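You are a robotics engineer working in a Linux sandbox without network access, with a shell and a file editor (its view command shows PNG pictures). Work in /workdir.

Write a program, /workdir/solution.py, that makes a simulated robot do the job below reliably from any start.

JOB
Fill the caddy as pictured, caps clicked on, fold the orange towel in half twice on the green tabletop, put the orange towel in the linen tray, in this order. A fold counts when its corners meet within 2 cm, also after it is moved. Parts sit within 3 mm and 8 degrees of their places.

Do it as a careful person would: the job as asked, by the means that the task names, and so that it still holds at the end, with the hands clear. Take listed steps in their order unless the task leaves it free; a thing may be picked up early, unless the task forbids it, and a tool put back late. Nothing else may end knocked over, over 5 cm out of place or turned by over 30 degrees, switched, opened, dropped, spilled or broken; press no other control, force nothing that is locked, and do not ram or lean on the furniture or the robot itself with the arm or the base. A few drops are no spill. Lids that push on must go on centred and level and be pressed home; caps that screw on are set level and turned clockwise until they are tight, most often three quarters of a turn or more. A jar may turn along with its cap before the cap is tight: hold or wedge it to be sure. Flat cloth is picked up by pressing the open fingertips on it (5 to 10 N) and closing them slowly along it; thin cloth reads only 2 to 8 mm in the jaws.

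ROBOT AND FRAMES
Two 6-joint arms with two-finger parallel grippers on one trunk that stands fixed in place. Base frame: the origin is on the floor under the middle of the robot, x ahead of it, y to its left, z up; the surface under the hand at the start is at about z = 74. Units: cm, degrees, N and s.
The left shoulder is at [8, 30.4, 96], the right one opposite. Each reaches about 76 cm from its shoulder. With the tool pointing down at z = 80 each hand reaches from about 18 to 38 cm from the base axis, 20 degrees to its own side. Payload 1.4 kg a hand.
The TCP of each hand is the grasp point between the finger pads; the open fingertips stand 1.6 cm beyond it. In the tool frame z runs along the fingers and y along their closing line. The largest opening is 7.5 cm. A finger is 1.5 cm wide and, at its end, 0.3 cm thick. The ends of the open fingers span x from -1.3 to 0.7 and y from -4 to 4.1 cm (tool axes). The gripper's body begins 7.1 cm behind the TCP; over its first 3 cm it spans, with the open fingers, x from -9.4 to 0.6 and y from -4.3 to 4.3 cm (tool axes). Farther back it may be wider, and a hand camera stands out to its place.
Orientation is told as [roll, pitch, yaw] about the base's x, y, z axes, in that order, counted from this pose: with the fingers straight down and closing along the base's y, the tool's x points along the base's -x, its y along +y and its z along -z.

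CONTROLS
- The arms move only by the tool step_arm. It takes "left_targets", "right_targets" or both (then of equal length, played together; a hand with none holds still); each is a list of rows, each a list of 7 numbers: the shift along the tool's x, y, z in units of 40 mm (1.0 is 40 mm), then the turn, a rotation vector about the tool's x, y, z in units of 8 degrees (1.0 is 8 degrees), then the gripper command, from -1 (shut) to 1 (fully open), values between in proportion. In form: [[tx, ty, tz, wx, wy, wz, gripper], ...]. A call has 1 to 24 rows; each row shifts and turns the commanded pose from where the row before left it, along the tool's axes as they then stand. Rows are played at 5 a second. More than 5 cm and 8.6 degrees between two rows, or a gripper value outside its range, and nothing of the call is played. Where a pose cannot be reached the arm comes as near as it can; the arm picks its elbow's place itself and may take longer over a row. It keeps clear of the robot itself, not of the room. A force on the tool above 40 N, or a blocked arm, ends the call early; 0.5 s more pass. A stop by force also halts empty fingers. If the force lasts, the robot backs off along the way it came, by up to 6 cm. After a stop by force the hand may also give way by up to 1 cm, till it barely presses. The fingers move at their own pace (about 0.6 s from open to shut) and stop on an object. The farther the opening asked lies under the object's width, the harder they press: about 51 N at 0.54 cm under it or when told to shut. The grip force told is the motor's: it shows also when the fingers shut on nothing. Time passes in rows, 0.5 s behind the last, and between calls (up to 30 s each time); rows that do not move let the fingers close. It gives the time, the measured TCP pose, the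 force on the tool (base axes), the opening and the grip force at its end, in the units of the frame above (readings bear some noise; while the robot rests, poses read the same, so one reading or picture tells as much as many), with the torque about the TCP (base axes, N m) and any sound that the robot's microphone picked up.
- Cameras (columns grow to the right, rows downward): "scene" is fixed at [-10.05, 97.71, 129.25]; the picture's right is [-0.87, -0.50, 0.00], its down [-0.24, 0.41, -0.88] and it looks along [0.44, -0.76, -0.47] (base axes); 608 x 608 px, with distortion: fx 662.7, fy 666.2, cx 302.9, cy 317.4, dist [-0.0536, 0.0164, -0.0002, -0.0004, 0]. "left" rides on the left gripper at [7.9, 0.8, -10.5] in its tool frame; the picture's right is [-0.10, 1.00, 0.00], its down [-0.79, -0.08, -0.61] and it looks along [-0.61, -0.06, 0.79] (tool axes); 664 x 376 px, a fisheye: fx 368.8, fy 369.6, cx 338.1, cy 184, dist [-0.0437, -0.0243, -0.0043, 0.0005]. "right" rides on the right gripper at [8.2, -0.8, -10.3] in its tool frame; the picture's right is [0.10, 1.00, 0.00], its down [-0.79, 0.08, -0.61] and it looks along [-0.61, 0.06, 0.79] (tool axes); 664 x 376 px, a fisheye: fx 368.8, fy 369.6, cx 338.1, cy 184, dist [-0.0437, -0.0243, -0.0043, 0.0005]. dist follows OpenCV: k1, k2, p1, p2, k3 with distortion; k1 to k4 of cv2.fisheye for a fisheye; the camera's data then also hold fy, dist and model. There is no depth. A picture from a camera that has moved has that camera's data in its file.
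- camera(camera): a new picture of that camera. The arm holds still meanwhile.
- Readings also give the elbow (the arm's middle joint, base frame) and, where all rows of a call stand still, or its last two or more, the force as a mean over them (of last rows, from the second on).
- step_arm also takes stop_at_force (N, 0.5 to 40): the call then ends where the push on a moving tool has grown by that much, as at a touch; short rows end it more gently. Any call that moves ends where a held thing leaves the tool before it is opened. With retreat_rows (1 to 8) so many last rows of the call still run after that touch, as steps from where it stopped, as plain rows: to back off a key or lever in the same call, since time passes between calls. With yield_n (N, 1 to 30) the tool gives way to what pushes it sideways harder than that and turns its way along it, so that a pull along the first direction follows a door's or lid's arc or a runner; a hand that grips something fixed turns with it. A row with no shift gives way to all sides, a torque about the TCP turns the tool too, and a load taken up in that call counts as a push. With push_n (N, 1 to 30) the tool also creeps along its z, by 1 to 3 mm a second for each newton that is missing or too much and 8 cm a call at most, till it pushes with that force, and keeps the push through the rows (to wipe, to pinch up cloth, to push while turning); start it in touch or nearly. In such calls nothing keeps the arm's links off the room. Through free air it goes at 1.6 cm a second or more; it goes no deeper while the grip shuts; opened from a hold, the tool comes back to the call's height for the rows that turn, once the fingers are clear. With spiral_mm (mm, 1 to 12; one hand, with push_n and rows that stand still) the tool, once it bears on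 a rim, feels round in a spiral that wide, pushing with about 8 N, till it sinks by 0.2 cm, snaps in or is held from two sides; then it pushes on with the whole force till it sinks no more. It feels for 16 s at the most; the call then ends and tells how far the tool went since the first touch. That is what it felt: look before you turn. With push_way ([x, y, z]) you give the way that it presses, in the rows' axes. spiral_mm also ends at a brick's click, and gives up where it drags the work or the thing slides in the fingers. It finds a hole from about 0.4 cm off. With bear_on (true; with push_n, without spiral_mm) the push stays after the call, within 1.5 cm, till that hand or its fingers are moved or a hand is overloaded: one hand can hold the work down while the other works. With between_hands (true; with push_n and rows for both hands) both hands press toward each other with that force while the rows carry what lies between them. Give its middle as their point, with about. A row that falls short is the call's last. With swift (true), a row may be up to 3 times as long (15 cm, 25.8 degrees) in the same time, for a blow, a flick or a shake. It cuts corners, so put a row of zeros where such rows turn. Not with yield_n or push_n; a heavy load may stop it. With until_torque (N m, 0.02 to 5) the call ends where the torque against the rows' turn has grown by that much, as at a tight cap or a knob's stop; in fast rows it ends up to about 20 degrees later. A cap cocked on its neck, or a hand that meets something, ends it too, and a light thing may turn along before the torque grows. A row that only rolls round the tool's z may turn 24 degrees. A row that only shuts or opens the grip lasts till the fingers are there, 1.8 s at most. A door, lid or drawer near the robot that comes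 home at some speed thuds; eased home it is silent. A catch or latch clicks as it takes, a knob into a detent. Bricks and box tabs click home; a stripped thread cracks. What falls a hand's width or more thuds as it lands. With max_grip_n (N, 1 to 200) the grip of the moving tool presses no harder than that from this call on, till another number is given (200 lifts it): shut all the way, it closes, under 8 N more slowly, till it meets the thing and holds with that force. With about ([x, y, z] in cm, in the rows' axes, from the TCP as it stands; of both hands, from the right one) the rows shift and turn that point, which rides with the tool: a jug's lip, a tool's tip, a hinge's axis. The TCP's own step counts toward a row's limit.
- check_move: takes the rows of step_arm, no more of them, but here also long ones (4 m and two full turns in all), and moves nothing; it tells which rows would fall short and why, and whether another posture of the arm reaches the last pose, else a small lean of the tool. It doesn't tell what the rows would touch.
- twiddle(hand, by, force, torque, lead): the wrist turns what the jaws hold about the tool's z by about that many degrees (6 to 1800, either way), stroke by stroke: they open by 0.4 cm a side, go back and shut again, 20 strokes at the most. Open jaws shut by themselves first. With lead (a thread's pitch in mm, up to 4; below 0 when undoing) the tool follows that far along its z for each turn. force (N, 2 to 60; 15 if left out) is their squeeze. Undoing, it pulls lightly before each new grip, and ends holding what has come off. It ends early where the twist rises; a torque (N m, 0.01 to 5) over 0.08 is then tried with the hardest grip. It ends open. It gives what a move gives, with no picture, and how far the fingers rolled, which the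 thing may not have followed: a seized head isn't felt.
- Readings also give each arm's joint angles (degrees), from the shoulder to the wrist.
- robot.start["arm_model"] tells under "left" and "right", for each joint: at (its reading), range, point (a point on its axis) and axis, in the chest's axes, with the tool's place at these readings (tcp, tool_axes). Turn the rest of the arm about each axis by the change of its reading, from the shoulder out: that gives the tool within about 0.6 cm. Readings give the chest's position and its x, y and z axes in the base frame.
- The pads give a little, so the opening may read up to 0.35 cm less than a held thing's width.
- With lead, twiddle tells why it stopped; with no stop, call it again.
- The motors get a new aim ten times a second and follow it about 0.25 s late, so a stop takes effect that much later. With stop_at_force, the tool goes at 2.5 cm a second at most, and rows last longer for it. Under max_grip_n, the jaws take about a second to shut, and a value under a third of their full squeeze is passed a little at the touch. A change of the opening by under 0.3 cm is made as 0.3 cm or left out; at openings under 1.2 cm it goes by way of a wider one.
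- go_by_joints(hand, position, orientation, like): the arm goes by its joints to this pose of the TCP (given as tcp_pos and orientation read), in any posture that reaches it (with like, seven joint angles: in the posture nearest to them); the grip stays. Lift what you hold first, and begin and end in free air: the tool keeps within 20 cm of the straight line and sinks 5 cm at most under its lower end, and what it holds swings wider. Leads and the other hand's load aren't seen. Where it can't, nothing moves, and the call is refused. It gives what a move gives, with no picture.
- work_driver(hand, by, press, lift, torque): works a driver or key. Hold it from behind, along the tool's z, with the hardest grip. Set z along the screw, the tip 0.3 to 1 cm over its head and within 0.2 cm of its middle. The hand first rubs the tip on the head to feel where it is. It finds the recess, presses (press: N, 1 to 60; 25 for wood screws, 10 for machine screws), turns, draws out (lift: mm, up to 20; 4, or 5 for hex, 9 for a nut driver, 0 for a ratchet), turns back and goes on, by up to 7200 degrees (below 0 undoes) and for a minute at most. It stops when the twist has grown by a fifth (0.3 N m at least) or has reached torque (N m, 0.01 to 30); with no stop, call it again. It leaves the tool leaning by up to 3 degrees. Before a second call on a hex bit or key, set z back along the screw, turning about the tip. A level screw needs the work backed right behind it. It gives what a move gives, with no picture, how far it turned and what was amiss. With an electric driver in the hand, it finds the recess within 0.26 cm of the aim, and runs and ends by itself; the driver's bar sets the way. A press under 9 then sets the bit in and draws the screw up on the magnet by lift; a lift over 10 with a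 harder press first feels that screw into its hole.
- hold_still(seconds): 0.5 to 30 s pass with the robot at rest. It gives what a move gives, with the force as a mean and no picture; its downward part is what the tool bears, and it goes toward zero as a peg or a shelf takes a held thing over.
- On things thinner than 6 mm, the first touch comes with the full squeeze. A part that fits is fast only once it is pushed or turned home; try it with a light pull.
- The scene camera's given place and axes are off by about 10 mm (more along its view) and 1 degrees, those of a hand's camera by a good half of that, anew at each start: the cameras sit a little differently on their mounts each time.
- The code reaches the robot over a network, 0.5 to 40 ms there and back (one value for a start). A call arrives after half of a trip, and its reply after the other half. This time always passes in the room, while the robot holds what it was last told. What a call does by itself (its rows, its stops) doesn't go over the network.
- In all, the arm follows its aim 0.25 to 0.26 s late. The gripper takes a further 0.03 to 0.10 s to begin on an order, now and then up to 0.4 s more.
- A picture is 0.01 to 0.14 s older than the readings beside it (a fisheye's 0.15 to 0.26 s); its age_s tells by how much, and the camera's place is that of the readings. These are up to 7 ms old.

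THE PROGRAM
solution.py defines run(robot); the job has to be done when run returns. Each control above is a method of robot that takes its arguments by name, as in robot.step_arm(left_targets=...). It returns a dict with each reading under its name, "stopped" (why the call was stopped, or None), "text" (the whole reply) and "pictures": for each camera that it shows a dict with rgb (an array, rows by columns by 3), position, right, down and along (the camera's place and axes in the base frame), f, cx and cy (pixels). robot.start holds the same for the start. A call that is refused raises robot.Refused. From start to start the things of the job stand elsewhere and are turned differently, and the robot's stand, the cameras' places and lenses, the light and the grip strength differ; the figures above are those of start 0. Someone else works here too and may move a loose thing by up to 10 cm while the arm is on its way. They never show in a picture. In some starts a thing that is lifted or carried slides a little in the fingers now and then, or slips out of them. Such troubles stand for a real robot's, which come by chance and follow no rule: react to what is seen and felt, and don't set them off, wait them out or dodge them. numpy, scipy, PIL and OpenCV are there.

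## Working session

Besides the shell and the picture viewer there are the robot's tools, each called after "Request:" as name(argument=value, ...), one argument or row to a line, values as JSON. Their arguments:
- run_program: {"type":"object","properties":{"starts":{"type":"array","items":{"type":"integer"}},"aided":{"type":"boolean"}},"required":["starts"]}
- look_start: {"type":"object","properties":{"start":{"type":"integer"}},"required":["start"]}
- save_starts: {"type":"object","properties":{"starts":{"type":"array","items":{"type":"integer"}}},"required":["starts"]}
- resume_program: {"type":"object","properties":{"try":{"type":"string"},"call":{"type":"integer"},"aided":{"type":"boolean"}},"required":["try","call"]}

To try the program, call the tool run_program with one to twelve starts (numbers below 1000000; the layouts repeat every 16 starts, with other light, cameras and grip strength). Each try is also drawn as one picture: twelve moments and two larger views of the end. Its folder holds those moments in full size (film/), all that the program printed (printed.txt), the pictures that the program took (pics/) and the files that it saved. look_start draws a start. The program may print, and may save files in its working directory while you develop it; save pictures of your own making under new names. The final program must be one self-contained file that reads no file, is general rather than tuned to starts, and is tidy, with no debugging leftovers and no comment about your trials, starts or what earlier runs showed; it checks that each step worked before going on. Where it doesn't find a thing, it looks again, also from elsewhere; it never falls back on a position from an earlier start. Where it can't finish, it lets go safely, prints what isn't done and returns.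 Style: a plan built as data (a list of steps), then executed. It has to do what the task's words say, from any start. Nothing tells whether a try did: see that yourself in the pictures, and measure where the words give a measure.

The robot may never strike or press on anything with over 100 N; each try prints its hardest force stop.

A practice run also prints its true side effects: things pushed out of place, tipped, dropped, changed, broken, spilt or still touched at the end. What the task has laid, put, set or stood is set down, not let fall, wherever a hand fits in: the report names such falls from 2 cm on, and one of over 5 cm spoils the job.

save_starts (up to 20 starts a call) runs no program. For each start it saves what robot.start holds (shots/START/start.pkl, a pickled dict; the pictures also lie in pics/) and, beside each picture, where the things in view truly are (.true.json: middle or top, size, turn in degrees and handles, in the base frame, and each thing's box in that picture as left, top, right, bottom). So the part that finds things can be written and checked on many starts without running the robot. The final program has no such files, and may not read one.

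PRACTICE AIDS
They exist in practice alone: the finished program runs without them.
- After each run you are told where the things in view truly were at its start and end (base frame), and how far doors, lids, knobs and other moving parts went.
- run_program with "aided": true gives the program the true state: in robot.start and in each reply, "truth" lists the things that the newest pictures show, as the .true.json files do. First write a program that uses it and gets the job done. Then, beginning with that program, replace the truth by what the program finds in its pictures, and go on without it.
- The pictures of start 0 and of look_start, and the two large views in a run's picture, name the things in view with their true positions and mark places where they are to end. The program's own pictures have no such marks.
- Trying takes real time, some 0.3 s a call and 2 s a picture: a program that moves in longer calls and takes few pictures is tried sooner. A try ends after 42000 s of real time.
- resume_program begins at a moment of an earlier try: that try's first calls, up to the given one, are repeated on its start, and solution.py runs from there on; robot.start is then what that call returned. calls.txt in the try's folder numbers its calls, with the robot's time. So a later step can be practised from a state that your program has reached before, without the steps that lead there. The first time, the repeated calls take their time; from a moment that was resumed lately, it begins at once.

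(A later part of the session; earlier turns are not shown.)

```bash
cd /workdir && ls src dev && wc -l src/*.py
```

```text
dev:
80_towel_v1.py
80_towel_v2.py
80_towel_v3.py
K1.pkl
LAY.pkl
_run.py
a1.py
a10.py
a11.py
a12.py
a13.py
a14.py
a15.py
a16.py
a17.py
a18.py
a19.py
a2.py
a20.py
a21.py
a22.py
a23.py
a24.py
a3.py
a4.py
a5.py
a6.py
a7.py
a8.py
a9.py
b.sh
b1.py
b2.py
b3.py
b4.py
base0.py
build.sh
c1.py
c2.py
c3.py
c4.py
c5.py
c6.py
c7.py
callno.py
clean.py
clean.sh
d1.py
d2.py
d3.py
dbg.py
e1.py
e10.py
e11.py
e12.py
e13.py
e14.py
e15.py
e16.py
e17.py
e18.py
e19.py
e2.py
e20.py
e21.py
e22.py
e23.py
e24.py
e25.py
e26.py
e27.py
e28.py
e29.py
e3.py
e30.py
e31.py
e32.py
e33.py
e34.py
e35.py
e36.py
e37.py
e38.py
e39.py
e4.py
e40.py
e41.py
e42.py
e43.py
e44.py
e45.py
e46.py
e47.py
e48.py
e49.py
e5.py
e6.py
e7.py
e8.py
e9.py
ed.py
f1.py
f2.py
f3.py
f4.py
f5.py
fb.sh
full.py
g1.py
g2.py
g3.py
h1.py
k1.py
k2.py
k3.py
k4.py
k5.py
k6.py
k7.py
lab2.py
lab3.py
lab4.py
lab5.py
lab6.py
lay.py
lay2.py
lay3.py
lay4.py
lay5.py
lay6.py
lay7.py
lay8.py
lay9.py
lg.sh
m1.py
m2.py
mc.py
mc2.py
mm.py
mont.py
ms.py
n1.npy
n1.py
n2.py
n3.py
n4.py
n5.py
n6.py
n7.py
old_80_towel_twopass.txt
ov.py
pm.py
reach.py
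res.py
rig0.py
rp.py
sfm.py
side.py
sum.py
t1.py
tc.py
tdbg.py
tl.sh
tw.py
vt.py

src:
10_geometry.py
20_arm.py
30_vision.py
35_things.py
40_scene.py
50_reach.py
60_parts.py
70_cloth.py
75_hands.py
78_bench.py
80_towel.py
90_plan.py
   138 src/10_geometry.py
   350 src/20_arm.py
   310 src/30_vision.py
   104 src/35_things.py
   281 src/40_scene.py
   157 src/50_reach.py
   377 src/60_parts.py
   173 src/70_cloth.py
   147 src/75_hands.py
    50 src/78_bench.py
   562 src/80_towel.py
    64 src/90_plan.py
  2713 total
```

```bash
cd /workdir && cat src/60_parts.py
```

```text
# ---------------------------------------------------------------- filling the caddy

SURVEY = [(36, 28, 96, 0, 0), (22, 46, 98, 0, 0), (23, 14, 98, 0, 0), (30, 40, 98, 0, 80), (30, 22, 98, 0, -70),
          (40, 50, 96, -10, 0), (42, 8, 96, -10, 0), (28, 22, 98, 0, 95), (24, 54, 98, 5, 35), (26, 4, 96, 0, -30)]
PARK = {"left": (30, 44, 99, -10, 0), "right": (28, -42, 99, -10, 0)}
LIFT, LOW_LIFT = 3.0, 1.2
PECKS = [0, -0.1, 0.1, 0, -0.22, 0.22, 0]

# The toe's way in: how far it is drawn past its place, how far it dips under the rim, and the share of the lean.
TOE_FIRST = [(-0.38, 0.1, 1), (-0.33, 0.4, 1), (-0.1, 0.45, 1), (0.13, 0.48, 1), (0.33, 0.5, 1),
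             (0.33, 0.55, 0.75), (0.28, 0.62, 0.5), (0.22, 0.7, 0.25), (0.15, 0.82, 0)]

# A seat: what goes in, onto what and where, how it is taken, how far below the rim it ends, the point of its
# bottom that goes in first, the lean (degrees about x and y) that makes that point the lowest, the way it is
# then drawn against the wall, and whether it clicks.
Seat = namedtuple("Seat", "thing base at grip depth toe lean draw clicks", defaults=((0, 0, 0),) * 3 + (False,))


def station(x, y, z, pitch, yaw):
    return pose((x, y, z), tool_axes(0, pitch, yaw))


def park(rig, arm):
    """Take a hand out of the way, and aim it afresh, since its aim drifts over many rows."""
    place = station(*PARK[arm.name])
    if arm.adrift or arm.opening < WIDEST or norm(difference(arm.pose(), place)[:3]) > 2:
        rig.travel(arm, place, 93.0, WIDEST)
        arm.adrift = True
        rig.settle(arm)


def clicked(sounds):
    return "snap" in sounds or "click" in sounds


class Filler:
    """Takes the loose parts with the left hand and seats them."""

    def __init__(self, rig, scene):
        self.rig, self.scene, self.arm = rig, scene, rig.left
        self.seat = self.thing = self.base = self.hold = self.home = self.holder_was = None

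    def begin(self):
        park(self.rig, self.rig.right)
        self.survey()

    def finish(self):
        for arm in self.rig.arms:
            park(self.rig, arm)

    def look(self, wanted=None):
        view = self.scene.look(self.arm)
        for thing in self.scene.held_by(self.arm):
            if not self.is_holding():
                raise Trouble(f"the {thing.name} has left the fingers")
            self.scene.measure_held(view, thing)
        return self.scene.update(view, wanted)

    def is_holding(self):
        return max(0.07, self.hold.width - 0.6) < self.arm.width < self.hold.width + 0.14

    def survey(self, wanted=None, least=3):
        """Look over the table from one place after another, and closely at each hint, until the things are found."""
        scene, arm = self.scene, self.arm
        places = [station(*place) for place in SURVEY if arm.reaches(station(*place))]
        for count in range(24):
            missing = [thing for thing in wanted or scene.things.values() if not thing.found and thing is not scene.tray]
            if count >= least and not missing:
                return
            if count == max(least, 1):
                scene.glance()
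            hinted = [thing.holder or thing for thing in missing if (thing.holder or thing).hints]
            if count >= least and hinted and count % 3 < 2:
                spot = hinted[0].hints.pop(0)
                hinted[0].hints = [other for other in hinted[0].hints if norm((other - spot)[:2]) > 3]
                try:
                    place = vantage(scene, arm, vec(*spot[:2], TABLE_Z + hinted[0].height / 2), CRUISE + 2, -15)
                except Trouble:
                    continue
            elif places:
                place = places.pop(0)
            else:
                continue
            self.rig.travel(arm, place, 93.0, WIDEST)
            self.look()

    def fill(self, seat):
        """Seat a part, starting over when it was moved, has slipped or does not go in."""
        self.seat, self.thing, self.base = seat, self.scene.things[seat.thing], self.scene.things[seat.base]
        if self.base is not self.scene.caddy and not self.base.seated:
            raise Trouble(f"the {self.base.name} is not in its place")
        tried, staged = [], False
        for _ in range(8):
            self.survey([self.thing, self.base], 0)
            if not (self.thing.found and self.base.found):
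                raise Trouble(f"the {self.thing.name} is not to be found")
            try:
                rim = seat.depth * UP
                ways_in = [pose(rim + 3 * UP), self.leant(rim + UP, 1), self.leant(rim - 0.5 * UP, 1)]
                hold = choose_hold(self.scene, self.arm, self.thing, seat.grip, self.base,
                                   self.base.pose() @ pose(seat.at), ways_in, tried)
                if hold is None or (hold.cost > 3.0 and not staged):
                    staged = True
                    self.stage(tried)
                    continue
                self.take(hold, tried)
                self.bring()
                self.insert()
                fast = seat.clicks and self.press()
                self.release(self.base, pose(seat.at))
                self.check(fast)
                return
            except Trouble as trouble:
                print(f"{self.thing.name}: {trouble}")
                self.recover()
        raise Trouble(f"the {self.thing.name} would not go into its place")

    def stage(self, tried):
        """Move a thing that no one grip can take to its seat to where it is easier to get at."""
        spots = free_spots(self.scene, self.thing)[::3]
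        self.carry([on_table(*spot[:2], yaw) for spot, yaw in zip(spots, (0, 30, -30, 60, -60, 0))], tried)

    def carry(self, places, tried, lift=LIFT):
        """Set the thing down at one of some places, if possible one with a clear way to it, and return that place."""
        holds = [choose_hold(self.scene, self.arm, self.thing, self.seat.grip, self.scene.caddy, place, [pose(4 * UP)], tried)
                 for place in places]
        ways = [(hold, place) for hold, place in zip(holds, places) if hold]
        if not ways:
            raise Trouble("the hand has no room to take it")
        clear = ((hold, place) for hold, place in ways if self.low_way(self.thing.pose() @ hold.pick, place @ hold.place))
        hold, place = next(clear, ways[0])
        self.take(hold, tried, lift)
        self.home = None, None, place @ pose(R=self.upright())
        self.set_down()
        tried.clear()
        return place

    def low_way(self, start, end):
        """A clear way for the hand and the thing, low over the table: straight, or round the caddy's front. Or None."""
        room, height = self.scene.room(self.thing), end[2, 3] + LOW_LIFT
        start, end = (shifted(T, max(0.0, height - T[2, 3]) * UP) for T in (start, end))
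        for ahead in range(52, 26, -3):
            bends = [start, *(shifted(T, (min(0.0, ahead - T[0, 3]), 0, 0)) for T in (start, end)), end]
            way = [blend(a, b, share) for a, b in zip(bends, bends[1:]) for share in np.linspace(0, 1, 1 + steps_between(a, b, 1.5))]
            gaps = room(np.array(way)[:, :3, 3])
            if (gaps.min() > np.clip(min(gaps[0], gaps[-1]) - 0.3, 2.7, 3.8) and self.arm.reaches(*way, margin=1.0)
                    and all(clearance(self.scene, T, 4.0, (self.thing,)) > 1.0 for T in way)):
                return way
        return None

    def shift_holder(self, places):
        """Stand the coin's holder at one of some places, and see that it is there."""
        self.seat, self.thing, self.base = ASIDE, self.scene.things[ASIDE.thing], self.scene.caddy
        tried = []
        for _ in range(6):
            self.survey([self.thing], 0)
            if not self.thing.found:
                break
            try:
                goal = self.carry(places, tried, LOW_LIFT)[:3, 3]
                self.rig.travel(self.arm, vantage(self.scene, self.arm, goal, CRUISE - 2), CRUISE - 2, WIDEST)
                if self.spots(self.thing) and norm(self.thing.pose()[:3, 3] - goal) < 2:
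                    return
            except Trouble as trouble:
                print(f"{self.thing.name}: {trouble}")
                self.recover()
        raise Trouble(f"the {self.thing.name} could not be moved")

    def make_room(self, needed):
        """Stand the coin's holder aside if it is near some points of the table."""
        holder = self.scene.things[ASIDE.thing]
        if self.scene.things["coin"].holder is not holder:
            holder.shape = holder.rough = EMPTY_HOLDER
        self.survey([holder], 0)
        if holder.found and np.linalg.norm(needed - holder.pose()[:3, 3], axis=1).min() < 7:
            self.holder_was = holder.pose() if self.holder_was is None else self.holder_was
            self.shift_holder(out_of_the_way(self.scene, holder, needed))

    def put_back(self):
        if self.holder_was is not None:
            park(self.rig, self.rig.right)
            self.shift_holder([self.holder_was])

    def take(self, hold, tried, lift=LIFT):
        """Close in on the thing, looking at each stage, grip it and lift it."""
        rig, scene, arm, thing, grip = self.rig, self.scene, self.arm, self.thing, self.seat.grip
        self.hold = hold
        planned = thing.pose()
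        tried.append((planned @ hold.pick)[:3, :3])
        _, pitch, yaw = tool_angles(tried[-1])
        rig.travel(arm, vantage(scene, arm, apply(planned, (0, 0, thing.height / 2)), CRUISE, pitch, yaw), CRUISE, WIDEST)
        for stage, rise in enumerate((thing.height - grip.height + 2.2, 0.0, 0.0)):
            if not self.spots(thing) and (not thing.found or (stage == 0 and len(tried) < 3)):
                raise Trouble("it does not show where it was")
            drift = difference(thing.pose(), planned)
            if norm(drift[:3]) > 1.2 or norm(drift[3:]) > 0.2:
                tried.clear()
                raise Trouble("it has been moved")
            target = shifted(thing.pose() @ hold.pick, rise * UP)
            if stage == 0:
                rig.travel(arm, target, CRUISE, hold.opening)
            elif stage == 1:
                rig.move(arm, target, 1.0, rest=2)
            else:
                rig.trim(arm, target, within=0.12)
                rig.trim(arm, target, within=0.3)
        rig.set_jaws([arm], 0.0, rest=5, max_grip_n=grip.force)
        note("took", arm.width, vec(*hold.gaps, hold.cost), tool_angles(arm.pose()[:3, :3]), tool_angles((self.base.pose() @ hold.place)[:3, :3]), apply(inverse(arm.pose()), thing.pose()[:3, 3]) - inverse(hold.pick)[:3, 3])
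        if not self.is_holding():
            if thing.holder is None:
                scene.forget(thing, thing.spot.copy(), 0.4, 4.0)
            raise Trouble("the fingers missed it")
        self.home = thing.holder, thing.offset, thing.pose()
        offset = inverse(arm.pose()) @ thing.pose()
        if thing.period:
            across = max((sign * axis for axis in offset[:3, :2].T for sign in (1, -1)), key=lambda axis: axis[1])
            offset = nudged(offset, np.r_[0, 0, 0, cross(across, vec(0, 1, 0))])
        offset[1, 3] -= apply(offset, (0, 0, grip.height))[1]
        thing.put_on(arm, offset)
        rig.move(arm, shifted(arm.pose(), lift * UP), 1.0, rest=2)
        self.look()

    def spots(self, thing):
        """Look, and tell whether the thing showed."""
        if thing.holder is None or thing.holder.name == "coin holder":
            return (thing.holder or thing) in self.look(thing.holder or thing)
        view = self.scene.look(self.arm)
        unmasked = view.copy()
        self.scene.update(view)
        unmasked.pose = view.pose
        return self.scene.measure_seated(unmasked, thing)

    def carrying_level(self):
        return max(CRUISE, CRUISE - 2.5 + self.arm.pose()[2, 3] - self.thing.pose()[2, 3])

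    def leant(self, shift, leaning):
        """The thing's pose in its seat's frame, for a shift of its toe and a share of its lean."""
        return pose(vec(*self.seat.toe) + shift, rot(np.radians(self.seat.lean) * leaning)) @ pose(-vec(*self.seat.toe))

    def upright(self):
        """How the thing will be turned in its seat."""
        R = (self.hold.place @ inverse(self.hold.pick))[:3, :3]
        return R if self.thing.name == "coin" else turn_z(bearing(R[:, 0]))

    def hand_for(self, shift, leaning=0.0):
        seated = self.base.pose() @ pose(self.seat.at) @ self.leant(shift, leaning) @ pose(R=self.upright())
        return seated @ inverse(self.thing.offset)

    def foot(self):
        """Where the thing is, from its seat."""
        return apply(inverse(self.base.pose()), self.thing.pose()[:3, 3]) - self.seat.at

    def lower(self, shift, leaning=0.0, step=0.4, rest=0):
        self.rig.creep(self.arm, self.hand_for(shift, leaning), self.thing.offset[:3, 3], step, rest=rest)

    def bring(self):
        self.rig.travel(self.arm, self.hand_for((0, 0, self.seat.depth + 3.0)), self.carrying_level())
        self.look(self.scene.caddy)

    def insert(self):
        """Lower the thing into its seat. It goes in toe first, is drawn against the wall and stood up.

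        Where it meets the rim, lift it, look again and try a little aside. A touch from below turns the wrist
        forward, so what is not drawn in is offered a little short.
        """
        arm, rim, way = self.arm, self.seat.depth * UP, vec(*self.seat.draw)
        probe, short = max(-0.1, self.seat.depth - 1.5) * UP, 0.0 if way.any() else -0.2
        for peck in PECKS:
            aside = vec(short, peck, 0)
            start = aside - 0.38 * way + rim
            self.lower(start + UP, 1, 0.7, rest=2)
            self.look()
            self.lower(start + 0.35 * UP, 1)
            if way.any():
                poses = [self.hand_for(aside + slide * way + rim - dip * UP, lean) for slide, dip, lean in TOE_FIRST]
                self.rig.play({arm: arm.along(poses + [self.hand_for(aside + 0.08 * way + probe)])}, rest=2)
            else:
                self.rig.trim(arm, self.hand_for(start + 0.15 * UP), self.thing.offset[:3, 3], 0.16)
                self.lower(aside + probe, step=0.3, rest=2)
            self.look()
            x, y, z = self.foot()
            note("peck", aside, "seen", self.foot(), round(tilt_of(self.thing.pose()), 1), arm.force)
            sunk, tilt = self.seat.depth - z, tilt_of(self.thing.pose() @ pose(R=self.upright().T))
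            if sunk > 0.9 or (sunk > 0.45 and math.hypot(x, y) < 0.5 and tilt < 4):
                if probe[2] > 0:
                    self.lower(vec(x, y, -0.1))
                return
            short = float(np.clip(short - 0.15 * np.sign(x) * (abs(x) > 0.45), -0.5, 0.2))
            self.lower(aside + rim + 1.8 * UP, step=0.8)
        raise Trouble("it does not go in")

    def press(self):
        """Press straight down, harder and harder. Returns whether it clicked."""
        rig, arm = self.rig, self.arm
        rig.heard, rest = "", arm.here
        rig.set_jaws([arm], 0.0, max_grip_n=45)
        try:
            for push in (8, 14, 20, 25, 30, 34):
                rig.play({arm: [rest] * 2}, push=-push * UP, rest=2)
                note("press", push, self.foot(), arm.force, rig.heard)
                if clicked(rig.heard):
                    break
            rig.play({arm: [rest] * 3})
        except Stopped as stop:
            print(f"{self.thing.name}: {stop}")
        return clicked(rig.heard)

    def release(self, holder, offset):
        self.thing.put_on(holder, offset)
        self.rig.set_jaws([self.arm], min(WIDEST, self.arm.width + 0.7), rest=3)
        self.rig.rise(self.arm, max(CRUISE, self.arm.pose()[2, 3] + 5))

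    def check(self, fast):
        """See that the thing sits in its place. One that lies on the rim stays known as it lies there."""
        thing = self.thing
        middle = apply(thing.pose(), (0, 0, thing.height / 2))
        for pitch, yaw in ((-15, 0), (-10, -45), (-10, 45)):
            self.rig.travel(self.arm, vantage(self.scene, self.arm, middle, CRUISE, pitch, yaw), CRUISE, WIDEST)
            if self.spots(thing):
                x, y, z = self.foot()
                note("check", self.foot(), round(tilt_of(thing.pose()), 1), thing.offset[:3, 0], fast)
                astray = math.hypot(x, y) > 0.35 + 0.3 * self.seat.depth or z > 0.2 + 0.23 * self.seat.depth
                if not fast and (astray or tilt_of(thing.pose()) > 6):
                    raise Trouble("it sits askew")
                break
        else:  #D
            note("check failed")
        if self.seat.clicks and not fast:
            raise Trouble("it has not clicked")
        thing.put_on(self.base, pose(self.seat.at), seated=True)

    def set_down(self):
        """Put what the hand holds where it is at home."""
        rig, arm, thing = self.rig, self.arm, self.thing
        holder, offset, place = self.home
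        try:
            goal = place @ inverse(thing.offset)
            way = self.low_way(arm.pose(), goal)
            if way and not arm.adrift:
                rig.play({arm: arm.along(way)}, rest=2)
            else:
                rig.travel(arm, shifted(goal, 4 * UP), self.carrying_level())
            self.scene.measure_held(self.scene.look(arm), thing)
            rig.move(arm, shifted(place @ inverse(thing.offset), -0.15 * UP), 0.5, rest=1)
        except Trouble as trouble:
            print(f"{thing.name}: {trouble}")
        if holder is None:
            self.scene.forget(thing, (*thing.pose()[:2, 3], bearing(thing.pose()[:3, 0])), 0.4, 4.0)
        self.release(holder, offset)

    def recover(self):
        """Leave the hand empty and high. What it still holds is set down where it came from."""
        rig, arm, thing = self.rig, self.arm, self.thing
        if self.scene.held_by(arm) and self.is_holding():
            self.set_down()
            return
        if self.scene.held_by(arm):
            thing.hints = [vec(*thing.pose()[:2, 3], 0)]
            thing.lose()
        rig.set_jaws([arm], max(arm.width, self.hold.opening) if self.hold else WIDEST)
        rig.rise(arm, CRUISE)


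BOTTLE_GRIP = Grip(6.6, PAD, {None: 3.8}, 20, 1.2, -10)
CAP_GRIP = Grip(1.3, PAD, {None: 2.7}, 25, 1.0, -10)
ASIDE = Seat("coin holder", None, None, Grip(0.85, PAD, {0: HOLDER_FOOT}, 20, 2.0, -5), 0.0)
SEATS = [*(Seat(f"{name} bottle", "caddy", (*at, FLOOR), BOTTLE_GRIP, 2.57, (-1.89, 0, 0), (0, -9, 0), (-1, 0, 0))
           for name, at in RINGS.items()),
         *(Seat(f"{name} cap", f"{name} bottle", (0, 0, COLLAR), CAP_GRIP, 1.16, (-0.95, 0, 0), (0, -9, 0), (1, 0, 0), True)
           for name in RINGS),
         Seat("soap", "caddy", (*SOAP_DISH, FLOOR), Grip(2.3, PAD, {0: 5.0, 90: 3.5}, 15, 1.0, -28, -25), 0.87,
              (-1.7, 2.5, 0), (-8, -12.5, 0), (-1, 0.7, 0)),
         Seat("brush", "caddy", (*BRUSH_DISH, FLOOR), Grip(2.3, PAD, {0: 6.4, 90: 2.4}, 15, 1.0, -28, -25), 0.87,
              (-1.2, 3.2, 0), (-6.3, -17, 0), (-1, 0.7, 0)),
         Seat("mug", "caddy", (*MUG_RING, FLOOR), Grip(5.6, PAD, {None: 4.85}, 12, 1.2, -20), 1.57,
              (-2.15, 0, 0), (0, -7, 0), (-1, 0, 0)),
         Seat("coin", "caddy", (*SLOT, FLOOR + 1.3), Grip(0.0, PAD + (0.4, 0, 1.05), {0: 0.2}, 15, 1.0, -15), 1.22)]
```

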